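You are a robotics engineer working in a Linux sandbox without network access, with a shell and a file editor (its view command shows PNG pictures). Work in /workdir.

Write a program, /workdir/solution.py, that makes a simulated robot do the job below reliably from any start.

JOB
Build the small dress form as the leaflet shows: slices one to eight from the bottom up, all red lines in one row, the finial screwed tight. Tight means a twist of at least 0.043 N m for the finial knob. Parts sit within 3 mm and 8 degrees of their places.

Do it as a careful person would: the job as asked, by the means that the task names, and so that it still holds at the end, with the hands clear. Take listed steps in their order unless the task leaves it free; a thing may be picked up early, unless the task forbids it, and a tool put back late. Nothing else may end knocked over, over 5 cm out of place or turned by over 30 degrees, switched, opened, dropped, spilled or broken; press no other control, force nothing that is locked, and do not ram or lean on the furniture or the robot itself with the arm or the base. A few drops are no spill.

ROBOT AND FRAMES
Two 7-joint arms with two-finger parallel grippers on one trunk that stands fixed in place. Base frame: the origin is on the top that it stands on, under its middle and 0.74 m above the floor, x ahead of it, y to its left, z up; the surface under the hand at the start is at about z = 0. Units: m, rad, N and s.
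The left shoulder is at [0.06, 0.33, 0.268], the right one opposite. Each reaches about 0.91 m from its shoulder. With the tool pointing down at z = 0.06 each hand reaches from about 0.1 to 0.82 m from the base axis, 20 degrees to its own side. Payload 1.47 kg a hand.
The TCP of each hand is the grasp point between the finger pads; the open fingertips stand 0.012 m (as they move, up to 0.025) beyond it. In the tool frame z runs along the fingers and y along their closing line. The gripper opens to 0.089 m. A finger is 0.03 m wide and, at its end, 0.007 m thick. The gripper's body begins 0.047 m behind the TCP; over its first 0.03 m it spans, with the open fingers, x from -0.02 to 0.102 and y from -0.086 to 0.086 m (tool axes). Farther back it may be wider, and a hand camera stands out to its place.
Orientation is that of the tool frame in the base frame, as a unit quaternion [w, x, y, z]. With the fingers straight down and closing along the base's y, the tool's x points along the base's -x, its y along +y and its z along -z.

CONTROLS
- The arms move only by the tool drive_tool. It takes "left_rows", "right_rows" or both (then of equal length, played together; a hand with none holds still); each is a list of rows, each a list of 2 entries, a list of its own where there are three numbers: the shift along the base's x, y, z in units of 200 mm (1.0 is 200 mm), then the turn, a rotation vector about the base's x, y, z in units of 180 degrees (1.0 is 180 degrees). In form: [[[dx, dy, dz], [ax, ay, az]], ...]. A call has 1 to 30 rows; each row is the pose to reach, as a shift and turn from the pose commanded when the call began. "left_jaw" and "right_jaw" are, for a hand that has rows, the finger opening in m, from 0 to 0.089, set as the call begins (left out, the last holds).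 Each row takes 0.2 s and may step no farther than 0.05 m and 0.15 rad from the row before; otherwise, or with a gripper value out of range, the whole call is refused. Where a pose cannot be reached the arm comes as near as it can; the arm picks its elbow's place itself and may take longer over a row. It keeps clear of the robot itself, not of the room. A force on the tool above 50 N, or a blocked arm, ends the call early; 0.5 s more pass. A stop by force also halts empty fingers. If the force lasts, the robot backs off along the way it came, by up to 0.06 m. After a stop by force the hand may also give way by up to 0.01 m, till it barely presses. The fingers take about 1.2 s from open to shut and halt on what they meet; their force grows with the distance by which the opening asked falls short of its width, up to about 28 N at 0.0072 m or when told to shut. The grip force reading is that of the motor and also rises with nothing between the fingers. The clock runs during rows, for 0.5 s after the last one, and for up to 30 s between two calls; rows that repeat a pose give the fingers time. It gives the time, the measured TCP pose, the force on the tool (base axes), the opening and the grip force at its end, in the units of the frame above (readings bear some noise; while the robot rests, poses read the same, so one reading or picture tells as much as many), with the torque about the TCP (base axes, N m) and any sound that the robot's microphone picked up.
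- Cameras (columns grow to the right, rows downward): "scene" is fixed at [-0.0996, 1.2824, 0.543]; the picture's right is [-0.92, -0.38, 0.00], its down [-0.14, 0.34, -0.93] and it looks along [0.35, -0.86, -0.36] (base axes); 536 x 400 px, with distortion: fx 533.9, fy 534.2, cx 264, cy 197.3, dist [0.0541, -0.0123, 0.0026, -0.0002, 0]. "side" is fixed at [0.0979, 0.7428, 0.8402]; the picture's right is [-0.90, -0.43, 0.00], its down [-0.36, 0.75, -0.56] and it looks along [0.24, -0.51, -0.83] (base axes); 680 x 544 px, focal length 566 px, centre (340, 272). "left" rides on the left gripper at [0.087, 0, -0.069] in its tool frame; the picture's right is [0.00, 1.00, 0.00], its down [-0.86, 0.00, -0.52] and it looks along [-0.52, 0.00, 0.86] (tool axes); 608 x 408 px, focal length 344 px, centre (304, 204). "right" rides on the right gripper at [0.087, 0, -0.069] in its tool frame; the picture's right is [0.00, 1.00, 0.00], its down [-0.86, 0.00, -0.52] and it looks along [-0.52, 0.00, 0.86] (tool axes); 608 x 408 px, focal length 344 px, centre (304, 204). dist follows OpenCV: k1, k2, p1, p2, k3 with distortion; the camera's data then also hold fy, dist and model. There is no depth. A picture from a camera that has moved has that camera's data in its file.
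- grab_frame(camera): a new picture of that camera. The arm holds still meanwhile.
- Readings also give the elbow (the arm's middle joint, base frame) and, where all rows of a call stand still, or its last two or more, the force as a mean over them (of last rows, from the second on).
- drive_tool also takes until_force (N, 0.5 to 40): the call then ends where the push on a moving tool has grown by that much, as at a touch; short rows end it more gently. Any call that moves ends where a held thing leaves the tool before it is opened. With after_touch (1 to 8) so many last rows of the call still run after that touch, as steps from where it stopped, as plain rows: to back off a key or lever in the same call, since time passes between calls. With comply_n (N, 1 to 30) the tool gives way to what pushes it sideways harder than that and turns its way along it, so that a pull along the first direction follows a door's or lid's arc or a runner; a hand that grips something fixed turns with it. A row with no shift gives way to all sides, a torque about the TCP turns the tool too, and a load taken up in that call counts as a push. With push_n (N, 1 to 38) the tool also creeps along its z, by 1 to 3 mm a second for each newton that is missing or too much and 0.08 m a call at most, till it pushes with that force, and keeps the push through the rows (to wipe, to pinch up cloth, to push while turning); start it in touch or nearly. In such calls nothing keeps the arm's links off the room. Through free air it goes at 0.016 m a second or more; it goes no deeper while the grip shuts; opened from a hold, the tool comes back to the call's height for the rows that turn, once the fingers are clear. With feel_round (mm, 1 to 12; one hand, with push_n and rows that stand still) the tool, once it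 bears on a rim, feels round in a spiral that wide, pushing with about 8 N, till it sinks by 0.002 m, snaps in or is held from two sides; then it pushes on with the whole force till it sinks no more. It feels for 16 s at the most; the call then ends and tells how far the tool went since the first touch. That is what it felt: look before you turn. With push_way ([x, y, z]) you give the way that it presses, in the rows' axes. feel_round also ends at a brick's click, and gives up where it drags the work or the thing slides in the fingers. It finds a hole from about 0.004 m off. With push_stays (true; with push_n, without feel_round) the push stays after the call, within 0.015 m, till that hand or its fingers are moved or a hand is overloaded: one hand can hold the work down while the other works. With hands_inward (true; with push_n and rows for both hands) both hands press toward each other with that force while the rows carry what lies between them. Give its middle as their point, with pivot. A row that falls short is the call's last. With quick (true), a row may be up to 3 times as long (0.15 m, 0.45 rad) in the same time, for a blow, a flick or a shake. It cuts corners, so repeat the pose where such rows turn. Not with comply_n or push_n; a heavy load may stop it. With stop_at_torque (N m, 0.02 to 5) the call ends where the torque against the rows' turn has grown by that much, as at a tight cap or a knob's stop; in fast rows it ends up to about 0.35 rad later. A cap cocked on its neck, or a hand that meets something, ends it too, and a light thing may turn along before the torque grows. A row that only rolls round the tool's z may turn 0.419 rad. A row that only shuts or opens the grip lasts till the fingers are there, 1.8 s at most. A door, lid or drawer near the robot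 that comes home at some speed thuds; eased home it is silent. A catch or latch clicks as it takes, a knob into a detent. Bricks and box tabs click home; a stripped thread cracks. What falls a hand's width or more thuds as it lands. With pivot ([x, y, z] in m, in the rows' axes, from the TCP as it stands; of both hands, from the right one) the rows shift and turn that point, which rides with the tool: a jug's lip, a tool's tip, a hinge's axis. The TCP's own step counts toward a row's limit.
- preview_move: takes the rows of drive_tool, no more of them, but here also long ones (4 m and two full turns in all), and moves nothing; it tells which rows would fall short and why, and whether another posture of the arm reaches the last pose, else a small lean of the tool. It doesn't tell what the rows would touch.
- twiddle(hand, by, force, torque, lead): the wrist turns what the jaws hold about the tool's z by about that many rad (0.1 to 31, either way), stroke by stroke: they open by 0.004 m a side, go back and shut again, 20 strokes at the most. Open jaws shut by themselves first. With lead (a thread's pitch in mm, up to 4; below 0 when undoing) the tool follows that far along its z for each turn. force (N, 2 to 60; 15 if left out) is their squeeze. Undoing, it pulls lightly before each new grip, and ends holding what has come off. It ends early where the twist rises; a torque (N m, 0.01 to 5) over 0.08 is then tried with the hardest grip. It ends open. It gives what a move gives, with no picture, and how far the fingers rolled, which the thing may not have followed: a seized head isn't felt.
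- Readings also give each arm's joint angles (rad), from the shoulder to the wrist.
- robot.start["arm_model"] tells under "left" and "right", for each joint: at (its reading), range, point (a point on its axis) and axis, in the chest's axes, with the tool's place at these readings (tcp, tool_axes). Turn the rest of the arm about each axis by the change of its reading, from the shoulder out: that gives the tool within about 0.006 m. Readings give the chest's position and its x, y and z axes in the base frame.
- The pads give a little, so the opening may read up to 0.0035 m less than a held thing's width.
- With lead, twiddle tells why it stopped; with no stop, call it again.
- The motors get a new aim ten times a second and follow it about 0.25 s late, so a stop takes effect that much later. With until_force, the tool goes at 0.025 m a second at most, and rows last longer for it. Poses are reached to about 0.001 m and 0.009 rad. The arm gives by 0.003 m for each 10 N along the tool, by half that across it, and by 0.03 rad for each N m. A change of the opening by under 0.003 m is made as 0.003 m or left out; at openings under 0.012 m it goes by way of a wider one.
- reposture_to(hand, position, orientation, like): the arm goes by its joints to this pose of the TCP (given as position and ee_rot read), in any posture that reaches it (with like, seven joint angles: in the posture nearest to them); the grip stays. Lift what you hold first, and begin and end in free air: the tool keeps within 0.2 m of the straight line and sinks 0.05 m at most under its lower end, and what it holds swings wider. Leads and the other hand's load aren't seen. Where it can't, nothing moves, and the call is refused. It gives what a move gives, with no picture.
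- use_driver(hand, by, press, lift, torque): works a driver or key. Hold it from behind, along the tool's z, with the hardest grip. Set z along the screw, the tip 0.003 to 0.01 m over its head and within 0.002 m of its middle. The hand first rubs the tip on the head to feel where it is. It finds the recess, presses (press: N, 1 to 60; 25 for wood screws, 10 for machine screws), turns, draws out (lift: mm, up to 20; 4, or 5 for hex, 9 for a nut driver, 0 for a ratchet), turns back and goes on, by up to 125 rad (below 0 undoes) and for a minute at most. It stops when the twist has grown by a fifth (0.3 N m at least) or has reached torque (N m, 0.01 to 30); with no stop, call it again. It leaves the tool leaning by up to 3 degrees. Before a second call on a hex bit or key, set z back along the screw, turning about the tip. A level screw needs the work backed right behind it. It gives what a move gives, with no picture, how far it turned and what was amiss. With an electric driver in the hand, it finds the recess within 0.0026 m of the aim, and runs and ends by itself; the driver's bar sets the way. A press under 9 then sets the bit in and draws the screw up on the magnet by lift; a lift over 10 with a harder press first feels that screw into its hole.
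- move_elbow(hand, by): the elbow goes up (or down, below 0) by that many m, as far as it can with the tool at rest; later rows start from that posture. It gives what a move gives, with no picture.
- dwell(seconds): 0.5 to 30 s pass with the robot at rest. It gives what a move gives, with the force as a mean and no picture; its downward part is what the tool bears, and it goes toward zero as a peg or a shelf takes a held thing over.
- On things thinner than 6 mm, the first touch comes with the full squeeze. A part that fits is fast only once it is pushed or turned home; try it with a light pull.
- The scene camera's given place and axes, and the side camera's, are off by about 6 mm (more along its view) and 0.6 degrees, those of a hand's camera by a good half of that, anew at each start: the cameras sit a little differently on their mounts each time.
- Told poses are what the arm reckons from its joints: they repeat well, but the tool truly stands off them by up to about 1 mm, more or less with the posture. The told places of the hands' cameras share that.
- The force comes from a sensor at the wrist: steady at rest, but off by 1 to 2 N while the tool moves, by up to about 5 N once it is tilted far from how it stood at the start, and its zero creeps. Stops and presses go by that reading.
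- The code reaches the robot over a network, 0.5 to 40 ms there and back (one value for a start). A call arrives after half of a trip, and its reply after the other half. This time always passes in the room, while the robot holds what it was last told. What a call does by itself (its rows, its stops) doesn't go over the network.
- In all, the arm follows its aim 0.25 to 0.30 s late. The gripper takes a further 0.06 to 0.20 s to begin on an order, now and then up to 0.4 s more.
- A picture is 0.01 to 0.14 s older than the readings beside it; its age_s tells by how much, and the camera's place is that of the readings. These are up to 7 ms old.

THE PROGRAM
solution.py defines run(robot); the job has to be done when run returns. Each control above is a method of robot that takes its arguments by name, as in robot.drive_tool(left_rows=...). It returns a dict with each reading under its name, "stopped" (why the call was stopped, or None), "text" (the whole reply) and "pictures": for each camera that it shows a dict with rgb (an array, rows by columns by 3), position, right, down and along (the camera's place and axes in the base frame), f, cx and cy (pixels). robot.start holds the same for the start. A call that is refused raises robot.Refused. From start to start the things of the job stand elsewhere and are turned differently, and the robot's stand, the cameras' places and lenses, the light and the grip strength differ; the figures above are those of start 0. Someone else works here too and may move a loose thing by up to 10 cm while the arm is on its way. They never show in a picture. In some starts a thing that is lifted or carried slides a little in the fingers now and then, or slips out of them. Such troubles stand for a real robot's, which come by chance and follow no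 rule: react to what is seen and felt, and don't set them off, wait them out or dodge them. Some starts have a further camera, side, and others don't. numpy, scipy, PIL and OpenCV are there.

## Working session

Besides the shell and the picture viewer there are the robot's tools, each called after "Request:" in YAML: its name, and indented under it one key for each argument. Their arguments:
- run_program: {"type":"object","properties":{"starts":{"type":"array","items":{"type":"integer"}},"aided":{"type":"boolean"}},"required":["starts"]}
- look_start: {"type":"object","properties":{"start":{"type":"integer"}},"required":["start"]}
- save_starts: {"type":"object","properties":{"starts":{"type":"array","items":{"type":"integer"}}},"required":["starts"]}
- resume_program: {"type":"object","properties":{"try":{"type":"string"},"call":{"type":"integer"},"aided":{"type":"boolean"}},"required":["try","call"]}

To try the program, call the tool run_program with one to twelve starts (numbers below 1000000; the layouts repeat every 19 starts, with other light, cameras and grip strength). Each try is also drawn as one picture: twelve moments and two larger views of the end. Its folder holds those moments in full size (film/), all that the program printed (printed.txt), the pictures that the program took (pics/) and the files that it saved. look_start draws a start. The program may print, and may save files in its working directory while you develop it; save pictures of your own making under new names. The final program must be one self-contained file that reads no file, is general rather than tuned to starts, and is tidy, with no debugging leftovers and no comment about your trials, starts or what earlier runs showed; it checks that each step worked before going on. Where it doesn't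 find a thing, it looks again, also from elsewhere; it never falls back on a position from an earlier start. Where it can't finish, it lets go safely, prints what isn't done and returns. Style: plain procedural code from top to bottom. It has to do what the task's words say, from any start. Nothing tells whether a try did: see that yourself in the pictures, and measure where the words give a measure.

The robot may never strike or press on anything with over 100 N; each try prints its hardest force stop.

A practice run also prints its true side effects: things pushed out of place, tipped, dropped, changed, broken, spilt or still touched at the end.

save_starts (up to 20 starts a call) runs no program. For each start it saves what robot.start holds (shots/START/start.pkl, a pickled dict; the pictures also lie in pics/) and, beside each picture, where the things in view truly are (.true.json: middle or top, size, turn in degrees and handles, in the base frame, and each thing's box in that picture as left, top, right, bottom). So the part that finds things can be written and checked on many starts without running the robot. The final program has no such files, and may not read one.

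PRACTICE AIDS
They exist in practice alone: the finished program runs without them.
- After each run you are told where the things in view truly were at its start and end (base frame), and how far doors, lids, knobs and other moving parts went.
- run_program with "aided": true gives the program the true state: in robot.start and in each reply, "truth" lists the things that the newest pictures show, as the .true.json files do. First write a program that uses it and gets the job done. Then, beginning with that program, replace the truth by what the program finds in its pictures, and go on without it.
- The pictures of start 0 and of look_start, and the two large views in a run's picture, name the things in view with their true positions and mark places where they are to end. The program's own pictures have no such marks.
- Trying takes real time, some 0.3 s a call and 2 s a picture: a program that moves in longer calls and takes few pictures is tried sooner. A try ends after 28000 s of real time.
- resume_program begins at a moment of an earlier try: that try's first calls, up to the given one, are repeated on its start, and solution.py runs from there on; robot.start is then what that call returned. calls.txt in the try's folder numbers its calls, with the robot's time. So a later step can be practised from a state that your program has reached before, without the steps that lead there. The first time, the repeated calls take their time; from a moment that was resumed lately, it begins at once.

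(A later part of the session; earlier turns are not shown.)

```bash
cd /workdir && ls && wc -l src/*.py && cat src/a_head.py src/b_geom.py src/c_kin.py
```

```text
ba.pkl
ba2.pkl
dev.py
dig.pkl
ex10.py
ex11.py
ex12.py
ex6.py
ex7.py
ex8.py
ex9.py
feas.py
feas2.py
feas3.py
lay.txt
mk.py
mos.py
old
pics
rect.py
runs
shots
show.py
solution.py
src
st8.pkl
start0
t10.py
t11.py
t2.py
t3.py
t4.py
t5.py
t6.py
t7.py
t8.py
t9.py
truth0.pkl
v
yaws.py
   16 src/a_head.py
   56 src/b_geom.py
  153 src/c_kin.py
  142 src/d_move.py
  137 src/e_parts.py
  239 src/f_fit.py
  130 src/g_find.py
  111 src/h_survey.py
   74 src/i_setup.py
  162 src/j_grasp.py
  125 src/k_build.py
  100 src/l_screw.py
   22 src/m_run.py
   43 src/z_dbg.py
 1510 total
"""Builds the small dress form: stem, plate, slices one to eight, neck block and finial on the foot.

Each hand camera is calibrated on the spot. Parts are found in a survey and measured by fitting their
outlines to close pictures: before the grasp, in the fingers, and on the form. Units: m, rad, N.
"""
import cv2
import numpy as np
from scipy.spatial.distance import cdist
from scipy.spatial.transform import Rotation

HANDS = ("left", "right")
UP = np.array([0.0, 0.0, 1.0])
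OPEN = 0.089
TRAY = 0.006    # height of a tray's floor
TWIST = 0.07    # N m; the finial is tight from 0.043 on


# ---------------------------------------------------------------- poses (4 x 4 matrices)

def shift(x, y, z):
    T = np.eye(4)
    T[:3, 3] = x, y, z
    return T


def turn(x, y, z):
    T = np.eye(4)
    T[:3, :3] = Rotation.from_rotvec([x, y, z]).as_matrix()
    return T


def inverse(T):
    return np.linalg.inv(T)


def apply(T, points):
    return np.asarray(points) @ T[:3, :3].T + T[:3, 3]


def rotvec(T):
    return Rotation.from_matrix(T[..., :3, :3]).as_rotvec()


def wrap(angle, period=2 * np.pi):
    return (angle + period / 2) % period - period / 2


def unit(v):
    return v / np.maximum(np.linalg.norm(v, axis=-1, keepdims=True), 1e-12)


def upright(x, y, z, yaw):
    return shift(x, y, z) @ turn(0, 0, yaw)


def pointing_down(x, y, z, yaw, lean=0.0):
    """A tool pose. Its camera looks along yaw; lean tips the tool about the fingers' closing line."""
    return upright(x, y, z, yaw) @ turn(0, np.pi + lean, 0)


def yaw_of(T):
    return np.arctan2(-T[0, 1], T[1, 1])


def tilt_of(T):
    return np.arccos(np.clip(T[2, 2], -1, 1))


def fingertip(width):
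    """How far the fingertips stand beyond the TCP: the fingers ride on 55 mm links."""
    return np.sqrt(0.055 ** 2 - (width / 2 - 0.009) ** 2) - 0.030


# ---------------------------------------------------------------- arm model and clearances

def ball_row(a, b, radius):
    a, b = np.asarray(a, float), np.asarray(b, float)
    count = int(np.ceil(np.linalg.norm(b - a) / max(0.9 * radius, 0.015))) + 1
    return np.column_stack([np.linspace(a, b, count), np.full(count, radius)])


def pedestal_balls():
    """The robot's own camera stand between the arms."""
    return np.vstack([ball_row([0, 0, 0.005], [0, 0, 0.04], 0.052),
                      ball_row([-0.065, 0.014, 0.095], [0.064, 0.014, 0.095], 0.017),
                      ball_row([-0.065, -0.014, 0.095], [0.064, -0.014, 0.095], 0.017),
                      ball_row([0.005, 0, 0.11], [-0.24, 0, 0.9], 0.02)])


def build_arm(start, hand):
    """The arm's joints, and balls (link, x, y, z, radius) that cover it in its reference posture."""
    model = start["arm_model"][hand]
    axis = unit(np.array(model["axis"]))
    point = np.array(model["point"]) + start["chest position"]
    tool = shift(*np.add(model["tcp"], start["chest position"]))
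    tool[:3, :3] = Rotation.from_matrix(np.array(model["tool_axes"]).T).as_matrix()
    shoulder, elbow, wrist = point[1], point[3], point[4]
    upper = unit(point[2] - shoulder)
    fore = axis[4] * np.sign(axis[4] @ (wrist - elbow))
    side2, side4, side6 = axis[1::2] * axis[0, 2]
    rods = [(0, shoulder - 0.24 * UP, shoulder - 0.11 * UP, 0.05),
            (1, shoulder - 0.07 * UP, shoulder, 0.052),
            (1, shoulder, shoulder + 0.07 * side2, 0.052),
            (2, shoulder + 0.075 * side2, shoulder + 0.075 * side2 + 0.1 * upper, 0.048),
            (2, shoulder + 0.075 * side2 + 0.1 * upper, shoulder + 0.15 * upper, 0.048),
            (3, shoulder + 0.2 * upper, elbow, 0.05),
            (3, elbow, elbow - 0.06 * side4, 0.048),
            (4, elbow - 0.06 * side4, wrist - 0.25 * fore - 0.05 * side4, 0.046),
            (4, wrist - 0.25 * fore - 0.05 * side4, wrist - 0.19 * fore, 0.046),
            (5, wrist - 0.15 * fore, wrist + 0.055 * side6, 0.042),
            (6, wrist, apply(tool, [0, 0, -0.26]), 0.044)]
    for a, b, radius in [([0, 0, -0.22], [0, 0, -0.12], 0.046),
                         ([0, -0.025, -0.09], [0, 0.025, -0.09], 0.04),
                         ([0, -0.064, -0.06], [0, 0.064, -0.06], 0.025),
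                         ([-0.047, -0.01, -0.11], [-0.047, 0.01, -0.11], 0.028),
                         ([0.04, 0, -0.12], [0.08, 0, -0.095], 0.013),
                         ([0.093, 0, -0.082], [0.093, 0, -0.082], 0.023),
                         ([0, -0.045, -0.02], [0, 0.045, -0.02], 0.02),
                         ([0, -0.04, 0.005], [0, 0.04, 0.005], 0.02),
                         ([0, -0.025, 0.022], [0, 0.025, 0.022], 0.026),
                         ([-0.025, 0, 0.022], [0.025, 0, 0.022], 0.026)]:
        rods.append((7, apply(tool, a), apply(tool, b), radius))
    balls = np.array([[link, *ball] for link, a, b, radius in rods for ball in ball_row(a, b, radius)])
    return {"axis": axis, "point": point, "tool": tool, "at": np.array(model["at"]),
            "range": np.array(model["range"]), "link": balls[:, 0].astype(int), "balls": balls[:, 1:],
            "tip": (balls[:, 0] == 7) & (apply(inverse(tool), balls[:, 1:4])[:, 2] > -0.03)}


def link_frames(arm, Q):
    """For each row of joint angles, the motion of links 0 to 7 from the reference posture."""
    frames = [np.tile(np.eye(4), (len(Q), 1, 1))]
    for axis, point, angle in zip(arm["axis"], arm["point"], (Q - arm["at"]).T):
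        K = np.cross(np.eye(3), axis)
        step = frames[0].copy()
        step[:, :3, :3] += np.sin(angle)[:, None, None] * K + (1 - np.cos(angle))[:, None, None] * (K @ K)
        step[:, :3, 3] = point - step[:, :3, :3] @ point
        frames.append(frames[-1] @ step)
    return np.stack(frames, 1)


def tool_poses(arm, Q):
    return link_frames(arm, np.atleast_2d(Q))[:, 7] @ arm["tool"]


def ball_centres(arm, Q):
    frames = link_frames(arm, np.atleast_2d(Q))[:, arm["link"]]
    return (frames[..., :3, :3] @ arm["balls"][:, :3, None])[..., 0] + frames[..., :3, 3]


def elbow_up(arm, goals, swivel):
    """Rough joint angles for tool poses that point down, with joint 3 at swivel."""
    away = goals[:, :3, 3] - 0.25 * goals[:, :3, 2] - arm["point"][0]
    bearing = np.arctan2(away[:, 1], away[:, 0])
    Q = np.tile([0, -0.4, 0, 2.3, 0, 1.1, 0], (len(goals), 1))
    Q[:, 2] = swivel
    Q[:, 0] = bearing * arm["axis"][0, 2] - Q[:, 2]
    Q[:, 6] = (bearing - np.arctan2(-goals[:, 0, 1], goals[:, 1, 1]) + np.pi) * arm["axis"][0, 2]
    return Q


def solve_joints(arm, goals, Q):
    """Joint angles for tool poses, found from the angles Q with joint 3 held; and which of them are valid."""
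    for _ in range(25):
        frames = link_frames(arm, Q)
        now = frames[:, 7] @ arm["tool"]
        error = np.hstack([(goals - now)[:, :3, 3], 0.2 * rotvec(goals @ inverse(now))])
        if np.abs(error).max() < 1e-4:
            break
        axes = (frames[:, :7, :3, :3] @ arm["axis"][..., None])[..., 0]
        points = (frames[:, :7, :3, :3] @ arm["point"][..., None])[..., 0] + frames[:, :7, :3, 3]
        J = np.concatenate([np.cross(axes, now[:, None, :3, 3] - points), 0.2 * axes], 2)
        J[:, 2] = 0
        step = (J @ np.linalg.solve(J.transpose(0, 2, 1) @ J + 1e-5 * np.eye(6), error[..., None]))[..., 0]
        Q = Q + step / np.maximum(1, np.abs(step).max(1) / 0.4)[:, None]
    Q = np.where(np.arange(7) % 2, Q, wrap(Q))
    inside = (Q > arm["range"][:, 0] + [0.1, 0.06, 0.1, 0.06, 0.1, 0.06, 0.3]) \
        & (Q < arm["range"][:, 1] - [0.1, 0.06, 0.1, 0.06, 0.1, 0.06, 0.3])
    return Q, inside.all(1) & (np.linalg.norm(error, axis=1) < 0.001)


def ball_gaps(centres, radii, others):
    """For each posture, the least distance between its balls and fixed balls (x, y, z, radius)."""
    distance = cdist(centres.reshape(-1, 3), others[:, :3]) - others[:, 3]
    return (distance.min(1, initial=1.0).reshape(centres.shape[:2]) - radii).min(1)


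def form_balls(job):
    if job["form"] is None:
        return np.zeros((0, 4))
    base = job["form"][:3, 3] * [1, 1, 0]
    return ball_row(base, base + max(SEATS[job["top"]] - 0.005, 0) * UP, 0.05)


def clearance(job, hand, Q, near=None):
    """For each posture, how far the arm stays from the robot, the room and the form.

    At work near the "table" or the "form", the fingers and their load are left out and the hand may come close.
    """
    arm, room, other = job["arm"][hand], job["room"], job["arm"][other_hand(hand)]
    keep = ~arm["tip"] if near else slice(None)
    centres, radii, link = ball_centres(arm, Q)[:, keep], arm["balls"][keep, 3], arm["link"][keep]
    inner, outer = link <= 2, link >= 5
    apart = np.linalg.norm(centres[:, inner, None] - centres[:, None, outer], axis=3)
    own = (apart - radii[inner, None] - radii[outer]).min((1, 2))
    centres, radii, link = centres[:, link > 0], radii[link > 0], link[link > 0]
    robot = np.column_stack([ball_centres(other, joints(job, other_hand(hand)))[0], other["balls"][:, 3]])
    x, y, z = centres.transpose(2, 0, 1)
    ahead, aside = room["leaflet"] - x, y - room["middle"]
    leaflet = np.maximum.reduce([0.81 * ahead + 0.59 * z, ahead, np.abs(aside) - 0.27])
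    cloth = np.maximum(0.45 - aside, z - 0.13)
    walls = np.minimum.reduce([aside + 0.69, ahead + 0.21, leaflet, cloth, z - (0.005 if near else 0.04)])
    links = link < (7 if near == "form" else 8)
    return np.minimum.reduce([own - 0.008, (walls - radii).min(1),
                              ball_gaps(centres, radii, robot[~other["tip"]] if near == "form" else robot) - 0.015,
                              ball_gaps(centres, radii, pedestal_balls()),
                              ball_gaps(centres[:, links], radii[links], form_balls(job))])


def other_hand(hand):
    return HANDS[1 - HANDS.index(hand)]


def joints(job, hand):
    return np.array(job["now"][hand + "_joint angles"])
```

```bash
cd /workdir && cat src/d_move.py src/e_parts.py
```

```text
# ---------------------------------------------------------------- moving

def call(job, control, **arguments):
    reply = getattr(job["robot"], control)(**arguments)
    job["now"].update(reply)
    return reply


def tool_pose(job, hand):
    T = shift(*job["now"][hand + "_position"])
    T[:3, :3] = Rotation.from_quat(np.roll(job["now"][hand + "_ee_rot"], -1)).as_matrix()
    return T


def jaw_of(job, hand):
    return job["now"][hand + "_grip_width"]


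def drive(job, hand, rows, **options):
    """Plays rows of (shift, rotation vector), both taken from where the hand is now."""
    rows = [[(np.asarray(move) / 0.2).tolist(), (np.asarray(spin) / np.pi).tolist()] for move, spin in rows]
    return call(job, "drive_tool", **{hand + "_rows": rows}, **options)


def rows_to(job, hand, goal, stride):
    here = tool_pose(job, hand)
    move, spin = (goal - here)[:3, 3], rotvec(goal @ inverse(here))
    count = int(np.clip(np.ceil(max(np.linalg.norm(move) / stride, np.linalg.norm(spin) / 0.13)), 1, 30))
    return [(move * part, spin * part) for part in np.arange(1, count + 1) / count]


def glide(job, hand, goal, stride=0.025, **options):
    """A short straight move. True if the hand arrived."""
    reply = drive(job, hand, rows_to(job, hand, goal, stride), **options)
    return not reply["stopped"] and np.linalg.norm((goal - tool_pose(job, hand))[:3, 3]) < 0.004


def set_jaw(job, hand, width):
    drive(job, hand, [(np.zeros(3), np.zeros(3))], **{hand + "_jaw": float(np.clip(width, 0, OPEN))})


def stroke_postures(job, hand, strokes, Q, near):
    """Follows each stroke (a few tool poses in a line) from rough angles Q.

    Gives the joint angles at its start and its clearance, which is negative where the arm can't make the stroke.
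    """
    path, valid = [], True
    for goals in strokes.swapaxes(0, 1):
        Q, reached = solve_joints(job["arm"][hand], goals, Q)
        path, valid = path + [Q], valid & reached
    valid &= np.abs(np.diff(path, axis=0)).max((0, 2), initial=0) < 1.2
    gaps = np.full(len(Q), -1.0)
    if valid.any():
        gaps[valid] = np.min([clearance(job, hand, Q[valid], near) for Q in path], 0)
    return path[0], gaps


def postures(job, hand, strokes, near=None):
    """For each stroke of a tool that points down, the best joint angles at its start and its clearance."""
    strokes = np.array(strokes)
    best, gaps = np.zeros((len(strokes), 7)), np.full(len(strokes), -1.0)
    for swivel in (0, 0.45, -0.45, 0.9, -0.9, 1.3, -1.3):
        todo = np.flatnonzero(gaps < 0.02)
        if len(todo) == 0:
            break
        Q, gap = stroke_postures(job, hand, strokes[todo], elbow_up(job["arm"][hand], strokes[todo, 0], swivel), near)
        better = gap > gaps[todo] + 0.003
        best[todo[better]], gaps[todo[better]] = Q[better], gap[better]
    return best, gaps


def route(job, hand, start, end):
    """Postures that lead from start to end by straight joint moves, or None."""
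    need = np.minimum(0.02, clearance(job, hand, np.array([start, end])) - 0.003)

    def free(a, b, at_a=0.02, at_b=0.02):
        span = np.abs(a - b).max()
        part = np.linspace(0, 1, int(span / 0.05) + 2)
        wanted = np.minimum(0.02, np.minimum(at_a + 0.01 * span * part, at_b + 0.01 * span * (1 - part)))
        Q = a + part[:, None] * (b - a)
        return all(np.all(clearance(job, hand, Q[k::4]) >= wanted[k::4]) for k in range(min(4, len(Q))))

    if free(start, end, *need):
        return [end]
    rng = np.random.default_rng(0)
    centres = np.array([start, end, (start + end) / 2])[rng.integers(0, 3, 900)]
    vias = centres + rng.normal(size=(900, 7)) * [0.4, 0.3, 0.3, 0.3, 0.2, 0.3, 0.6]
    limits = job["arm"][hand]["range"]
    vias = np.clip(vias, limits[:, 0] + 0.1, limits[:, 1] - 0.1)
    level = tool_poses(job["arm"][hand], np.vstack([start, end, vias]))[:, 2, 2]
    vias = vias[level[2:] < max(-0.8, level[:2].max() + 0.1)]
    vias = vias[clearance(job, hand, vias) > 0.03]
    weight = np.array([1, 1.5, 1, 1.5, 1, 1, 0.2])
    length = [np.linalg.norm((vias - q) * weight, axis=1) for q in (start, end)]
    for via in vias[np.argsort(length[0] + length[1])[:40]]:
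        if free(start, via, at_a=need[0]) and free(via, end, at_b=need[1]):
            return [via, end]
    firsts = [via for via in vias[np.argsort(length[0])[:40]] if free(start, via, at_a=need[0])]
    lasts = [via for via in vias[np.argsort(length[1])[:40]] if free(via, end, at_b=need[1])]
    pairs = sorted(((a, b) for a in firsts for b in lasts), key=lambda p: np.linalg.norm((p[0] - p[1]) * weight))
    for a, b in pairs[::max(1, len(pairs) // 80)]:
        if free(a, b):
            return [a, b, end]
    return None


def travel(job, hand, goal, posture=None):
    """A long move through free air. True if the hand arrived."""
    if posture is None:
        (posture,), (gap,) = postures(job, hand, [[goal]])
        if gap < 0.002:
            return False
    path = route(job, hand, joints(job, hand), posture)
    if path is None:
        return False
    for Q, T in zip(path, [*tool_poses(job["arm"][hand], np.array(path))[:-1], goal]):
        quaternion = np.roll(Rotation.from_matrix(T[:3, :3]).as_quat(), 1)
        try:
            reply = call(job, "reposture_to", hand=hand, position=T[:3, 3].tolist(),
                         orientation=quaternion.tolist(), like=Q.tolist())
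        except job["robot"].Refused:
            return False
        if reply["stopped"]:
            return False
    return np.linalg.norm((goal - tool_pose(job, hand))[:3, 3]) < 0.004


def park(job, hand):
    """Takes the arm out of the other's way."""
    side = 1 if hand == "left" else -1
    for x, y, z in ((0.36, 0.42, 0.3), (0.3, 0.36, 0.33), (0.4, 0.32, 0.36)):
        goal = pointing_down(x, job["room"]["middle"] + side * y, z, np.pi)
        if np.linalg.norm((goal - tool_pose(job, hand))[:3, 3]) < 0.01 or travel(job, hand, goal):
            return True
    return False


def look(job, hand):
    picture = call(job, "grab_frame", camera=hand)["pictures"][hand]
    tool = told_camera(picture) @ inverse(job["told mount"][hand])
    return make_view(picture, tool, job["mount"][hand], jaw_of(job, hand))


# ---------------------------------------------------------------- the parts (sizes in mm)
# A part's frame: origin under its middle, z up, the red line toward -y, the thick peg toward -x.

SLICES = [f"slice {number}" for number in range(1, 9)]
ORDER = ["foot", "stem", "plate", *SLICES, "neck block", "finial"]
SECTIONS = np.array([(40.0, 25.0, 27.0), (41.6, 25.8, 29.8), (38.1, 24.6, 27.3), (30.9, 21.5, 20.5),
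                     (28.4, 21.2, 19.1), (33.0, 26.6, 20.5), (37.0, 31.9, 22.3), (42.8, 23.8, 22.6)])
BULGES = np.array([(1.3, 0.9, 1.2), (1.1, 1.0, 0.8), (1.1, 0.4, 0.1), (-0.1, -0.3, 0.0),
                   (0.8, -0.7, 0.3), (0.1, -0.1, 0.4), (0.7, 0.8, 1.1)])
SHOULDER = [(0, 42.8, 23.8, 22.6), (4, 44.6, 22.4, 22.0), (8, 45.2, 20.3, 21.1), (12, 42.3, 17.8, 19.5),
            (15, 36.6, 16.6, 17.8), (18, 30.9, 14.9, 15.8)]
RED_WIDTHS = [10.4, 10.0, 8.3, 7.1, 7.5, 9.4, 10.0, 11.0]
RED = np.array([0.75, -1.25, 0.5], np.float32)
BRASS = np.array([0.2, 0.8, -1.0], np.float32)
DARK = np.array([-0.4, -0.4, -0.2], np.float32)
DIGITS = """
...---.. ..-++-.. .-###+.. ..-###-. .------. ........ .+####+. ...--...
..-+#-.. .-####+. .+#+##-. ..-###-. .+####-. ..-++-.. .+++##+. .-####-.
.-###-.. .+#+-##. .++--#+. ..+#+#-. .+#+--.. .-####-. ....+#+. .+#++#+.
..-+#-.. .##--##. ....+#+. ..#++#-. .+#--... .+#--#+. ...-##-. .+#--#+.
...+#-.. .-+.-#+. ...-##-. .-#-+#-. .+####-. .+#-.--. ...-#+.. .+#-+#+.
...+#-.. ....+#-. ...-##-. .+#.+#-. .+#++#+. .##---.. ...+#-.. .-####-.
...+#-.. ...-#+.. ....+#+. .++.+#-. .--.-#+. .#####-. ..-##... .+#++#-.
...+#-.. ..-##-.. .++.-#+. .#+-+#+. ....-#+. .##++#+. ..-#+... .+#--#+.
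...+#-.. ..+#-... .##.-#+. -######. .++.-#+. .##--#+. ..+#-... .+#.-#+.
...+#-.. .-##-... .+#+##-. .---+#+. .##--#+. .##--#+. ..##-... .+#--#+.
...+#-.. .+####+. .-+##+.. ....+#-. .+####-. .+#++#+. .-##.... .-####-.
...++-.. .++++++. ........ .....-.. ..++++.. .-####-. ..--.... ..+++-..
""".split()


def oval(z, half_length, front, back, power=2.27, count=64):
    angle = (np.arange(count) + 0.5) * 2 * np.pi / count
    x, y = np.cos(angle), np.sin(angle)
    radius = (np.abs(x) ** power + np.abs(y) ** power) ** (-1 / power)
    return np.column_stack([half_length * radius * x, np.where(y < 0, front, back) * radius * y, np.full(count, z)])


def turned(profile, x=0.0, count=32):
    return np.array([oval(z, r, r, r, 2, count) + [x, 0, 0] for z, r in profile])


def square_peg(bottom, top, half):
    return np.array([[(x, y, z) for x, y in ((half, half), (-half, half), (-half, -half), (half, -half))]
                     for z in (bottom, top)])


def round_pegs(z):
    return [turned([(z, r), (z + 6.6, r)], x, 16) for x, r in ((-12, 4.55), (12, 3.25))]


def solid(pieces, rise, period, red=(), red_width=0.0):
    """A model made of convex pieces, each a pile of rings, with a red line along the (y, z) points of red.

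    The next part sits higher by rise. The part looks the same after a turn by period.
    """
    vertices, built = np.zeros((0, 3)), []
    for rings in pieces:
        index = len(vertices) + np.arange(rings.size // 3).reshape(rings.shape[:2])
        ahead = np.roll(rings, -1, 1)
        sides = unit(np.cross(ahead[1:] - rings[:-1], rings[1:] - ahead[:-1]))
        above = np.concatenate([sides[1:], np.broadcast_to(UP, sides[:1].shape)])
        edges = np.stack([np.stack([index[1:], np.roll(index[1:], -1, 1)], 2), np.stack([index[:-1], index[1:]], 2)])
        normals = np.stack([np.stack([sides, above], 2), np.stack([sides, np.roll(sides, 1, 1)], 2)])
        sharp = normals.prod(3).sum(3) < 0.62
        built.append({"index": index.ravel(), "edges": edges[sharp], "normals": normals[sharp],
                      "red": np.zeros(sharp.sum(), bool)})
        vertices = np.vstack([vertices, rings.reshape(-1, 3)])
    body = built[0]
    for side in (1, -1) if len(red) else ():
        path = np.column_stack([np.full(len(red), side * red_width / 2), red])
        index = len(vertices) + np.arange(len(path))
        outward = unit(np.cross([1, 0, 0], np.diff(path, axis=0)))
        body["edges"] = np.vstack([body["edges"], np.column_stack([index[:-1], index[1:]])[:, ::side]])
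        body["normals"] = np.vstack([body["normals"], np.stack([outward, outward], 1)])
        body["red"] = np.append(body["red"], np.ones(len(outward), bool))
        vertices = np.vstack([vertices, path])
    return {"vertices": vertices / 1000, "pieces": built, "rise": rise / 1000, "period": period,
            "body": pieces[0].reshape(-1, 3) / 1000, "radius": np.hypot(*vertices[:, :2].T).max() / 1000}


def slice_rings(k):
    if k == 7:
        return SHOULDER
    return [(18 * u, *((1 - u) * SECTIONS[k] + u * SECTIONS[k + 1] + 4 * u * (1 - u) * BULGES[k]))
            for u in np.linspace(0, 1, 5)]


def slice_model(k):
    rings = slice_rings(k)
    if k < 7:
        pegs, red, digit_at = round_pegs(18), rings, (0, -13)
    else:
        pegs, red, digit_at = [square_peg(18, 24.4, 4.0)], rings[:4], (19, 0)
    model = solid([np.array([oval(*ring) for ring in rings]), *pegs], 18, 2 * np.pi,
                  [(-front, z) for z, _, front, _ in red], RED_WIDTHS[k])
    ink = np.pad([[".-+#".index(c) / 3 for c in row] for row in DIGITS[k::8]], 1)
    x, y = np.meshgrid(np.arange(-4.5, 5), np.arange(6.5, -7, -1))
    return marked(model, x + digit_at[0], y + digit_at[1], 18 + 0 * x, cv2.GaussianBlur(ink, (0, 0), 0.5), DARK)


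def marked(model, x, y, z, ink, colour):
    """Adds the print by which a part and its front are known: how much of the colour lies at which points."""
    model["mark"] = np.column_stack([x.ravel(), y.ravel(), z.ravel()]) / 1000
    model["ink"], model["colour"] = unit((ink - ink.mean()).ravel()), colour
    return model


def lined(model, near, far):
    """Adds a red line on the part's top, between two (y, z) points, as its mark."""
    x, part = np.meshgrid(np.arange(-6.0, 7), np.linspace(0, 1, 10))
    y, z = (a + (b - a) * part for a, b in zip(near, far))
    return marked(model, x, y, z, np.exp(-(x / 1.6) ** 2), RED)


def studded(model):
    """Adds the brass stud on the neck block as its mark."""
    radius, angle = np.meshgrid([0.7, 1.6, 7.5, 10.0], np.arange(12) * np.pi / 6)
    return marked(model, radius * np.cos(angle), radius * np.sin(angle), np.where(radius < 3, 22, 15), 1.0 * (radius < 3), BRASS)


MODELS = {
    "foot": lined(solid([turned([(0, 55.3), (5.9, 55.3), (8.8, 52.3), (18, 12)], count=72), square_peg(18, 27.5, 5.1)],
                        18, 2 * np.pi, [(-52, 9.2), (-24, 13.2), (-17, 16.4)], 2.8), (-24, 13.2), (-48, 9.8)),
    "stem": solid([turned([(0, 14), (12.6, 14), (20.4, 9)]), turned([(20.4, 9), (27.6, 13.1)]),
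                   square_peg(28, 34.3, 5.1)], 28, np.pi / 2),
    "plate": lined(solid([np.array([oval(z, *SECTIONS[0]) for z in (0, 12)]), *round_pegs(12)],
                         12, 2 * np.pi, [(-25.3, 0), (-25.3, 12.3), (-11, 12.3)], 2.1), (-12, 12.3), (-22, 12.3)),
    **{name: slice_model(k) for k, name in enumerate(SLICES)},
    "neck block": studded(solid([turned([(0, 12.8), (14.9, 12.6)]), turned([(16, 2.8), (23.5, 2.6)], count=16)], 16, 0)),
    "finial": solid([turned([(0, 8.9), (4, 9.7), (8, 10.5), (12, 10.9), (15, 10.5), (18, 9.1), (20, 5.2), (21, 2)])],
                    21, 0),
    "torso": solid([np.array([oval(*ring) for ring in slice_rings(k)]) + [0, 0, 57.5 + 18 * k] for k in range(7, 1, -1)],
                   202, 2 * np.pi)}
SEATS = dict(zip(ORDER, np.cumsum([0] + [MODELS[name]["rise"] for name in ORDER])))
```

```bash
cd /workdir && cat src/f_fit.py src/g_find.py
```

```text
# ---------------------------------------------------------------- fitting a part's outline to pictures

def told_camera(picture):
    T = shift(*picture["position"])
    T[:3, :3] = Rotation.from_matrix(np.column_stack([picture[k] for k in ("right", "down", "along")])).as_matrix()
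    return T


def make_view(picture, tool, mount, jaw):
    return {"rgb": picture["rgb"].astype(np.float32), "f": picture["f"], "centre": (picture["cx"], picture["cy"]),
            "tool": tool, "mount": mount, "jaw": jaw, "covers": []}


def camera_of(view):
    return view["tool"] @ view["mount"]


def project(view, points, T=np.eye(4)):
    local = apply(inverse(camera_of(view)) @ T, points)
    return local[..., :2] / np.maximum(local[..., 2:], 0.005) * view["f"] + view["centre"]


def cast(view, pixel, z):
    """The point at height z that a pixel shows."""
    camera = camera_of(view)
    ray = camera[:3, :3] @ np.append((np.asarray(pixel) - view["centre"]) / view["f"], 1)
    return camera[:3, 3] + ray * (z - camera[2, 3]) / min(ray[2], -1e-6)


def pixels(image, places):
    flat = np.asarray(places, np.float32).reshape(-1, 2)
    padded = np.resize(flat, (len(flat) // 1024 + 1, 1024, 2))
    values = cv2.remap(image, padded, None, cv2.INTER_LINEAR, borderMode=cv2.BORDER_REPLICATE)
    return values.reshape(-1, *image.shape[2:])[:len(flat)].reshape(*np.shape(places)[:-1], *image.shape[2:])


def hull_of(places):
    return cv2.convexHull(places.astype(np.float32), returnPoints=False)[:, 0]


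def depth_inside(hull, places):
    """How deep pixels lie inside a convex polygon (negative outside)."""
    inward = unit((np.roll(hull, -1, 0) - hull)[:, ::-1] * [-1, 1])
    return (places @ inward.T - (hull * inward).sum(1)).min(1)


def finger_covers(view):
    """Polygons that the two fingers hide."""
    tip, half = fingertip(view["jaw"]), view["jaw"] / 2
    covers = []
    for side in (-1, 1):
        corners = [[x, side * (half + y), tip + z] for x in (-0.016, 0.016)
                   for y, z in ((0, 0), (0.007, 0), (0, -0.05), (0.016, -0.05))]
        places = project(view, corners, view["tool"])
        covers.append(places[hull_of(places)])
    return covers


def in_sight(view, places, margin=3.0):
    size = np.array(view["rgb"].shape[1::-1])
    seen = np.all((places > margin) & (places < size - 1 - margin), axis=1)
    for cover in finger_covers(view) + view["covers"]:
        seen &= depth_inside(cover, places) < -margin
    return seen


def outline(view, model, T, spacing=3.0):
    """Points on the part's visible edges, with their pixels and their normals in the picture."""
    vertices = model["vertices"]
    places = project(view, vertices, T)
    eye = apply(inverse(T), camera_of(view)[:3, 3])
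    ends, red, owners, hulls = [], [], [], []
    for number, piece in enumerate(model["pieces"]):
        hull = piece["index"][hull_of(places[piece["index"]])]
        sight = unit(eye - vertices[piece["edges"][:, 0]])
        facing = np.einsum("ek,efk->ef", sight, piece["normals"]).min(1) > 0.12
        ends += [np.column_stack([hull, np.roll(hull, -1)]), piece["edges"][facing]]
        red += [np.zeros(len(hull), bool), piece["red"][facing]]
        owners.append(np.full(len(hull) + facing.sum(), number))
        hulls.append(places[hull])
    ends, red, owners = np.vstack(ends), np.concatenate(red), np.concatenate(owners)
    along = places[ends[:, 1]] - places[ends[:, 0]]
    length = np.linalg.norm(along, axis=1)
    passed = np.cumsum(length)
    marks = np.arange(min(spacing, passed[-1]) / 2, passed[-1], max(spacing, passed[-1] / 600))
    edge = np.searchsorted(passed, marks)
    part = (1 - (passed[edge] - marks) / length[edge])[:, None]
    points = vertices[ends[edge, 0]] * (1 - part) + vertices[ends[edge, 1]] * part
    places = project(view, points, T)
    seen = in_sight(view, places)
    share = seen.mean()
    for number, hull in enumerate(hulls[1:], 1):
        seen &= (owners[edge] >= number) | (depth_inside(hull, places) < -1.5)
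    edge = edge[seen]
    return {"points": points[seen], "places": places[seen], "normals": unit(along[edge, ::-1] * [1, -1]),
            "red": red[edge], "owners": owners[edge], "share": share}


def edge_profiles(view, line, reach):
    """The strength of colour steps along each normal, every half pixel within reach."""
    offsets = np.arange(-reach - 2, reach + 2.1, 0.5)
    across = line["normals"][:, ::-1] * [1, -1]
    places = (line["places"][:, None, None] + offsets[:, None, None] * line["normals"][:, None, None]
              + np.array([-1.2, 0, 1.2])[:, None] * across[:, None, None])
    colours = pixels(view["rgb"], places).mean(2)
    taps = np.arange(-4, 5) * np.exp(-np.arange(-4, 5) ** 2 / 4.5)
    steps = np.lib.stride_tricks.sliding_window_view(colours, 9, axis=1) @ (2 * taps / (taps @ np.arange(-4, 5)))
    strength = np.where(line["red"][:, None], np.maximum(steps @ RED, 0), np.linalg.norm(steps, axis=2))
    level = colours.mean((1, 2))[:, None]
    return offsets[4:-4], strength * np.sqrt(150 / (level + 30))


def find_edges(view, line, reach):
    """For each outline point, how far along its normal the likeliest edge lies, and a weight."""
    offsets, strength = edge_profiles(view, line, reach)
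    before, here, after = strength[:, :-2], strength[:, 1:-1], strength[:, 2:]
    merit = np.where((here >= before) & (here > after), here ** 0.7 * np.exp(-(offsets[1:-1] / reach) ** 2), 0)
    rows, best = np.arange(len(merit)), merit.argmax(1)
    before, here, after = before[rows, best], here[rows, best], after[rows, best]
    offset = offsets[1:-1][best] + 0.25 * (before - after) / np.minimum(before - 2 * here + after, -1e-6)
    weight = (merit[rows, best] > 0) * here ** 2 / (here ** 2 + 8.0 ** 2)
    return np.clip(offset, -reach, reach), weight / (1 + (3 * offset / reach) ** 2) ** 2


def edge_maps(view):
    """For eight directions, how clearly each pixel shows an edge across that direction (0 to 1)."""
    if "maps" not in view:
        smooth = cv2.GaussianBlur(view["rgb"], (0, 0), 1.1)
        across, down = (cv2.Sobel(smooth, cv2.CV_32F, dx, 1 - dx, scale=1 / 8) for dx in (1, 0))
        xx, xy, yy = (cv2.transform(a * b, np.ones((1, 3))) for a, b in ((across, across), (across, down), (down, down)))
        steps = np.array([np.sqrt(np.abs(c * c * xx + 2 * c * s * xy + s * s * yy)) for c, s in
                          np.float32([(np.cos(angle), np.sin(angle)) for angle in np.arange(8) * np.pi / 8])])
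        view["maps"] = np.maximum(steps - np.roll(steps, 4, 0), 0) / (steps + 3)
    return view["maps"]


def outline_scores(view, line, moves):
    """How well the outline lies on edges when it is moved by each of these whole pixel steps."""
    maps = edge_maps(view)
    _, height, width = maps.shape
    direction = np.round(np.arctan2(*line["normals"].T[::-1]) * 8 / np.pi).astype(int) % 8
    columns, rows = np.round(line["places"]).astype(int).T
    columns, rows = np.clip(columns + moves[:, :1], 0, width - 1), np.clip(rows + moves[:, 1:], 0, height - 1)
    return maps.ravel()[(direction * height + rows) * width + columns].mean(1)


def find_shift(view, line, reach):
    """The pixel step within reach that best lays the whole outline on edges, and its score."""
    steps = np.arange(-reach, reach + 1)
    moves = np.stack(np.meshgrid(steps, steps), 2).reshape(-1, 2)
    scores = outline_scores(view, line, moves)
    return moves[scores.argmax()], scores.max()


def twist(step):
    return shift(*step[:3]) @ turn(*step[3:])


def edge_terms(view, model, T, reach):
    """The outline's errors and weights, and its slopes for small motions of the part, the camera and the tool."""
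    line = outline(view, model, T)
    if len(line["points"]) < 12:
        return np.zeros(0), np.zeros(0), np.zeros((0, 18))
    if reach > 9:
        move, score = find_shift(view, line, reach)
        error = line["normals"] @ move
        weight = np.full(len(error), 8 * (score > 0.25) / len(error))
    else:
        error, weight = find_edges(view, line, reach)
    seen_from = inverse(camera_of(view)) @ T
    points = apply(seen_from, line["points"])
    depth, normals = points[:, 2:], line["normals"]
    gradient = view["f"] / depth * np.hstack([normals, -(normals * points[:, :2]).sum(1, keepdims=True) / depth])
    slopes = []
    for frame, sign in ((inverse(seen_from), 1), (np.eye(4), -1), (view["mount"], -1)):
        way = sign * gradient @ frame[:3, :3].T
        slopes += [way, np.cross(apply(frame, points), way)]
    return error, weight, np.hstack(slopes)


def refine(views, name, T, slack, reaches=(6, 5, 4, 3, 2, 2), mount_slack=(1e-7,) * 6):
    """Fits a part's pose, and if it is given slack the camera's mount, to pictures of one hand.

    A slack tells how far each of x, y, z and the three turns may be off. Returns the pose and the mount.
    """
    count = 12 + 6 * len(views)
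    spread = np.concatenate([slack, mount_slack, np.tile([0.0004] * 3 + [0.0008] * 3, len(views))])
    state = np.zeros(count)
    for reach in reaches:
        normal, pull = np.diag(spread ** -2.0), -state / spread ** 2
        for k, view in enumerate(views):
            index = np.r_[:12, 12 + 6 * k:18 + 6 * k]
            if reach > 9:
                edge_maps(view)
            moved = {**view, "mount": view["mount"] @ twist(state[6:12]), "tool": view["tool"] @ twist(state[index[12:]])}
            error, weight, slopes = edge_terms(moved, MODELS[name], T @ twist(state[:6]), reach)
            normal[np.ix_(index, index)] += slopes.T @ (slopes * weight[:, None])
            pull[index] += slopes.T @ (weight * error)
        state += np.linalg.solve(normal, pull)
    return T @ twist(state[:6]), views[0]["mount"] @ twist(state[6:12])


def mark_shades(view, name, poses):
    """For each pose, the picture's pattern at the place of the part's mark, without its level and contrast."""
    model = MODELS[name]
    local = (inverse(camera_of(view)) @ poses).astype(np.float32)
    x, y, z = (local[:, :3, :3] @ model["mark"].T.astype(np.float32) + local[:, :3, 3:]).swapaxes(0, 1)
    scale = view["f"] / np.maximum(z, 0.005)
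    places = np.stack([x * scale + view["centre"][0], y * scale + view["centre"][1]], 2)
    shade = pixels(cv2.transform(view["rgb"], model["colour"][None]), places)
    shade -= shade.mean(1, keepdims=True)
    return shade / np.sqrt((shade ** 2).sum(1, keepdims=True) + 9 * shade.shape[1])


def mark_score(view, name, poses):
    """For each pose, how well the picture shows the part's digit or red line there (-1 to 1)."""
    return mark_shades(view, name, poses) @ MODELS[name]["ink"]


def edge_score(view, name, T):
    """How well the picture shows the part's outline at this pose (0 to 1)."""
    line = outline(view, MODELS[name], T)
    return find_shift(view, line, 1)[1] if line["share"] > 0.35 and len(line["points"]) > 12 else 0.0


def search(view, name, T, reach, yaws=(0.0,)):
    """The level pose, within reach (m) of T and turned by one of the yaws, whose outline fits best."""
    best, best_score = T, -1.0
    middle = apply(T, MODELS[name]["rise"] / 2 * UP)
    reach = int(reach * view["f"] / np.linalg.norm(middle - camera_of(view)[:3, 3])) + 1
    for yaw in yaws:
        line = outline(view, MODELS[name], T @ turn(0, 0, yaw))
        if len(line["points"]) > 12:
            move, score = find_shift(view, line, reach)
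            if score > best_score:
                place = cast(view, project(view, middle) + move, middle[2])
                best, best_score = shift(*(place - middle)) @ T @ turn(0, 0, yaw), score
    return best


# ---------------------------------------------------------------- recognising parts

def dark_spots(view, channel, size, z):
    """Places at height z that look dark in a colour channel over about this radius, the darkest first."""
    eye = camera_of(view)[:3, 3]
    scale = min(1.0, 4.5 * (eye[2] - z) / (size * view["f"]))
    weight = np.ones(view["rgb"].shape[:2], np.float32)
    for cover in finger_covers(view) + view["covers"]:
        cv2.fillConvexPoly(weight, np.round(cover).astype(np.int32), 0.0)
    weight = cv2.erode(weight, np.ones((7, 7)))
    shade, weight = (cv2.GaussianBlur(cv2.resize(image, None, fx=scale, fy=scale, interpolation=cv2.INTER_AREA), (0, 0), 2.7)
                     for image in (np.log(view["rgb"][..., channel] + 12) * weight, weight))
    xx, xy, yy = (cv2.Sobel(shade / (weight + 1e-4), cv2.CV_32F, 2 - k, k, scale=0.25) for k in range(3))
    depth = (xx + yy - np.hypot(xx - yy, 2 * xy)) * (weight > 0.6)
    rows, columns = np.nonzero((depth == cv2.dilate(depth, np.ones((7, 7)))) & (depth > 0.002))
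    found = (np.column_stack([columns, rows])[np.argsort(-depth[rows, columns])] + 0.5) / scale - 0.5
    places = np.array([cast(view, pixel, z) for pixel in found]).reshape(-1, 3)
    length = np.linalg.norm(places - eye, axis=1)
    return places[(length < 0.55) & (eye[2] - z > 0.6 * length)]


def level_poses(places, yaws):
    poses = np.tile(np.eye(4), (len(places), len(yaws), 1, 1))
    poses[..., :3, :3] = Rotation.from_rotvec(np.outer(yaws, UP)).as_matrix()
    poses[..., :3, 3] = np.asarray(places)[:, None]
    return poses.reshape(-1, 4, 4)


def measure(views, name, T, reach, tilt=0.002):
    """Fits a part that stands within reach of T to the views."""
    keyed = MODELS[name]["period"] > 0
    T = search(views[-1], name, T, reach, np.radians([0, -5, 5, -10, 10]) if keyed else [0])
    return refine(views, name, T, [0.003, 0.003, 0.003, tilt, tilt, 0.1 if keyed else 1e-5])[0]


def slice_guesses(view, names, place):
    """Names and poses of the slices whose digit may be the dark patch at this place."""
    poses = level_poses(place + np.mgrid[-3:4, -3:4, :1].reshape(3, -1).T * 0.0013, np.arange(36) * np.pi / 18)
    shades = mark_shades(view, SLICES[0], poses @ shift(*-MODELS[SLICES[0]]["mark"].mean(0)))
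    guesses = []
    for name in names:
        scores = shades @ MODELS[name]["ink"]
        first = scores.argmax()
        second = np.argmax(scores * (poses[:, :3, 0] @ poses[first, :3, 0] < 0))
        guesses += [(scores[k], name, poses[k] @ shift(*-MODELS[name]["mark"].mean(0))) for k in (first, second)]
    guesses.sort(key=lambda guess: -guess[0])
    return [(name, T) for score, name, T in guesses[:4] if score > max(0.7, guesses[0][0] - 0.15)]


def outline_guess(view, name, place):
    """The pose at which a dark part would best explain the dark patch at this place."""
    model = MODELS[name]
    T = shift(*place - model["rise"] / 2 * UP)
    T = search(view, name, T, 0.3 * model["radius"] + 0.004, np.arange(12 if name == "plate" else 1) * np.pi / 12)
    if name == "stem":
        return search(view, name, T, 0.001, np.arange(6) * np.pi / 12)
    if model["period"]:
        yaws = np.arange(120) * np.pi / 60
        tries = T @ level_poses(np.zeros((1, 3)), yaws if name == "foot" else yaws[np.abs(np.sin(yaws)) < 0.2])
        return tries[mark_score(view, name, tries).argmax()]
    return T


def figure(view, name, T):
    """How cleanly a dark part's silhouette parts from its surroundings (0 to 1); 0 if the colour isn't the part's."""
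    places = project(view, MODELS[name]["vertices"], T)
    low, high = places.min(0), places.max(0)
    grid = (low + high) / 2 + np.mgrid[-0.7:0.7:24j, -0.7:0.7:24j].reshape(2, -1).T * (high - low)
    grid = grid[in_sight(view, grid)]
    pieces = [places[piece["index"]] for piece in MODELS[name]["pieces"]]
    depth = np.max([depth_inside(piece[hull_of(piece)], grid) for piece in pieces], 0) / (high - low).mean()
    colours = np.log(pixels(view["rgb"], grid) + 8)
    inside, outside = colours[depth > 0.02], colours[(depth < -0.02) & (depth > -0.15)]
    if min(len(inside), len(outside)) < 20:
        return 0.0
    own, around = np.median(inside, 0), np.median(outside, 0)
    reddish, yellowish = own[:2] - own[1:]
    material = reddish < 0.2 if name == "foot" else reddish > 0.08 and (yellowish > 0.62) == (name == "finial")
    if not material or own[2] > around[2] - 0.1:
        return 0.0
    way = (np.eye(3) - 0.8 / 3) @ (own - around)
    between = way @ (own + around) / 2
    return max(0.0, np.mean(inside @ way > between) - np.mean(outside @ way > between))


def likeness(view, name, T):
    """How clearly the view shows this loose part at this pose: 1 to 2, or 0 if it doesn't."""
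    signs = [] if name in SLICES else [figure(view, name, T)]
    if "mark" in MODELS[name]:
        signs.append(mark_score(view, name, T[None])[0])
    edge = edge_score(view, name, T)
    if edge < 0.42 or signs[0] < 0.6 or signs[-1] < 0.45 or edge + np.mean(signs) < (1.25 if name == "stem" else 1.33):
        return 0.0
    return edge + np.mean(signs) - 0.1 * (name == "stem")


def recognise(view, names, floor, allowed):
    """Sightings (likeness, name, pose, view) of upright parts at about this floor height, at places that are allowed."""
    guesses = []
    for group, channel, size, z, most in ((SLICES, 0, 0.005, 0.018, 24), (["plate"], 2, 0.03, 0.006, 5),
                                          (["stem", "neck block", "finial"], 2, 0.013, 0.01, 8), (["foot"], 2, 0.05, 0.009, 3)):
        wanted = [name for name in group if name in names]
        places = dark_spots(view, channel, size, floor + z) if wanted else np.zeros((0, 3))
        for place in places[allowed(places)][:most]:
            guesses += (slice_guesses(view, wanted, place) if group is SLICES else
                        [(name, outline_guess(view, name, place)) for name in wanted])
    sightings = []
    for name, T in guesses:
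        if edge_score(view, name, search(view, name, T, 0.002, [0, -0.1, 0.1])) > 0.33:
            T = measure([view], name, T, 0.004)
            sightings.append((likeness(view, name, T), name, T, view))
    view.pop("maps", None)
    return [sighting for sighting in sightings if sighting[0] > 0]


def roughness(view, points):
    """How steeply the picture changes at each point: small on bare wood or felt, nan where it is hidden."""
    shade = cv2.GaussianBlur(np.log(view["rgb"] + 20), (0, 0), 1.3)
    slope = np.hypot(*(cv2.Sobel(shade, cv2.CV_32F, dx, 1 - dx, scale=1 / 8) for dx in (1, 0))).max(2)
    places = project(view, points)
    seen = in_sight(view, places.reshape(-1, 2)).reshape(places.shape[:-1])
    return np.where(seen, pixels(slope, places), np.nan)


def covered_by(view, name, T):
    """The view with what this part hides left out."""
    places = project(view, MODELS[name]["vertices"], T)
    return {**view, "covers": [places[hull_of(places)]]}
```

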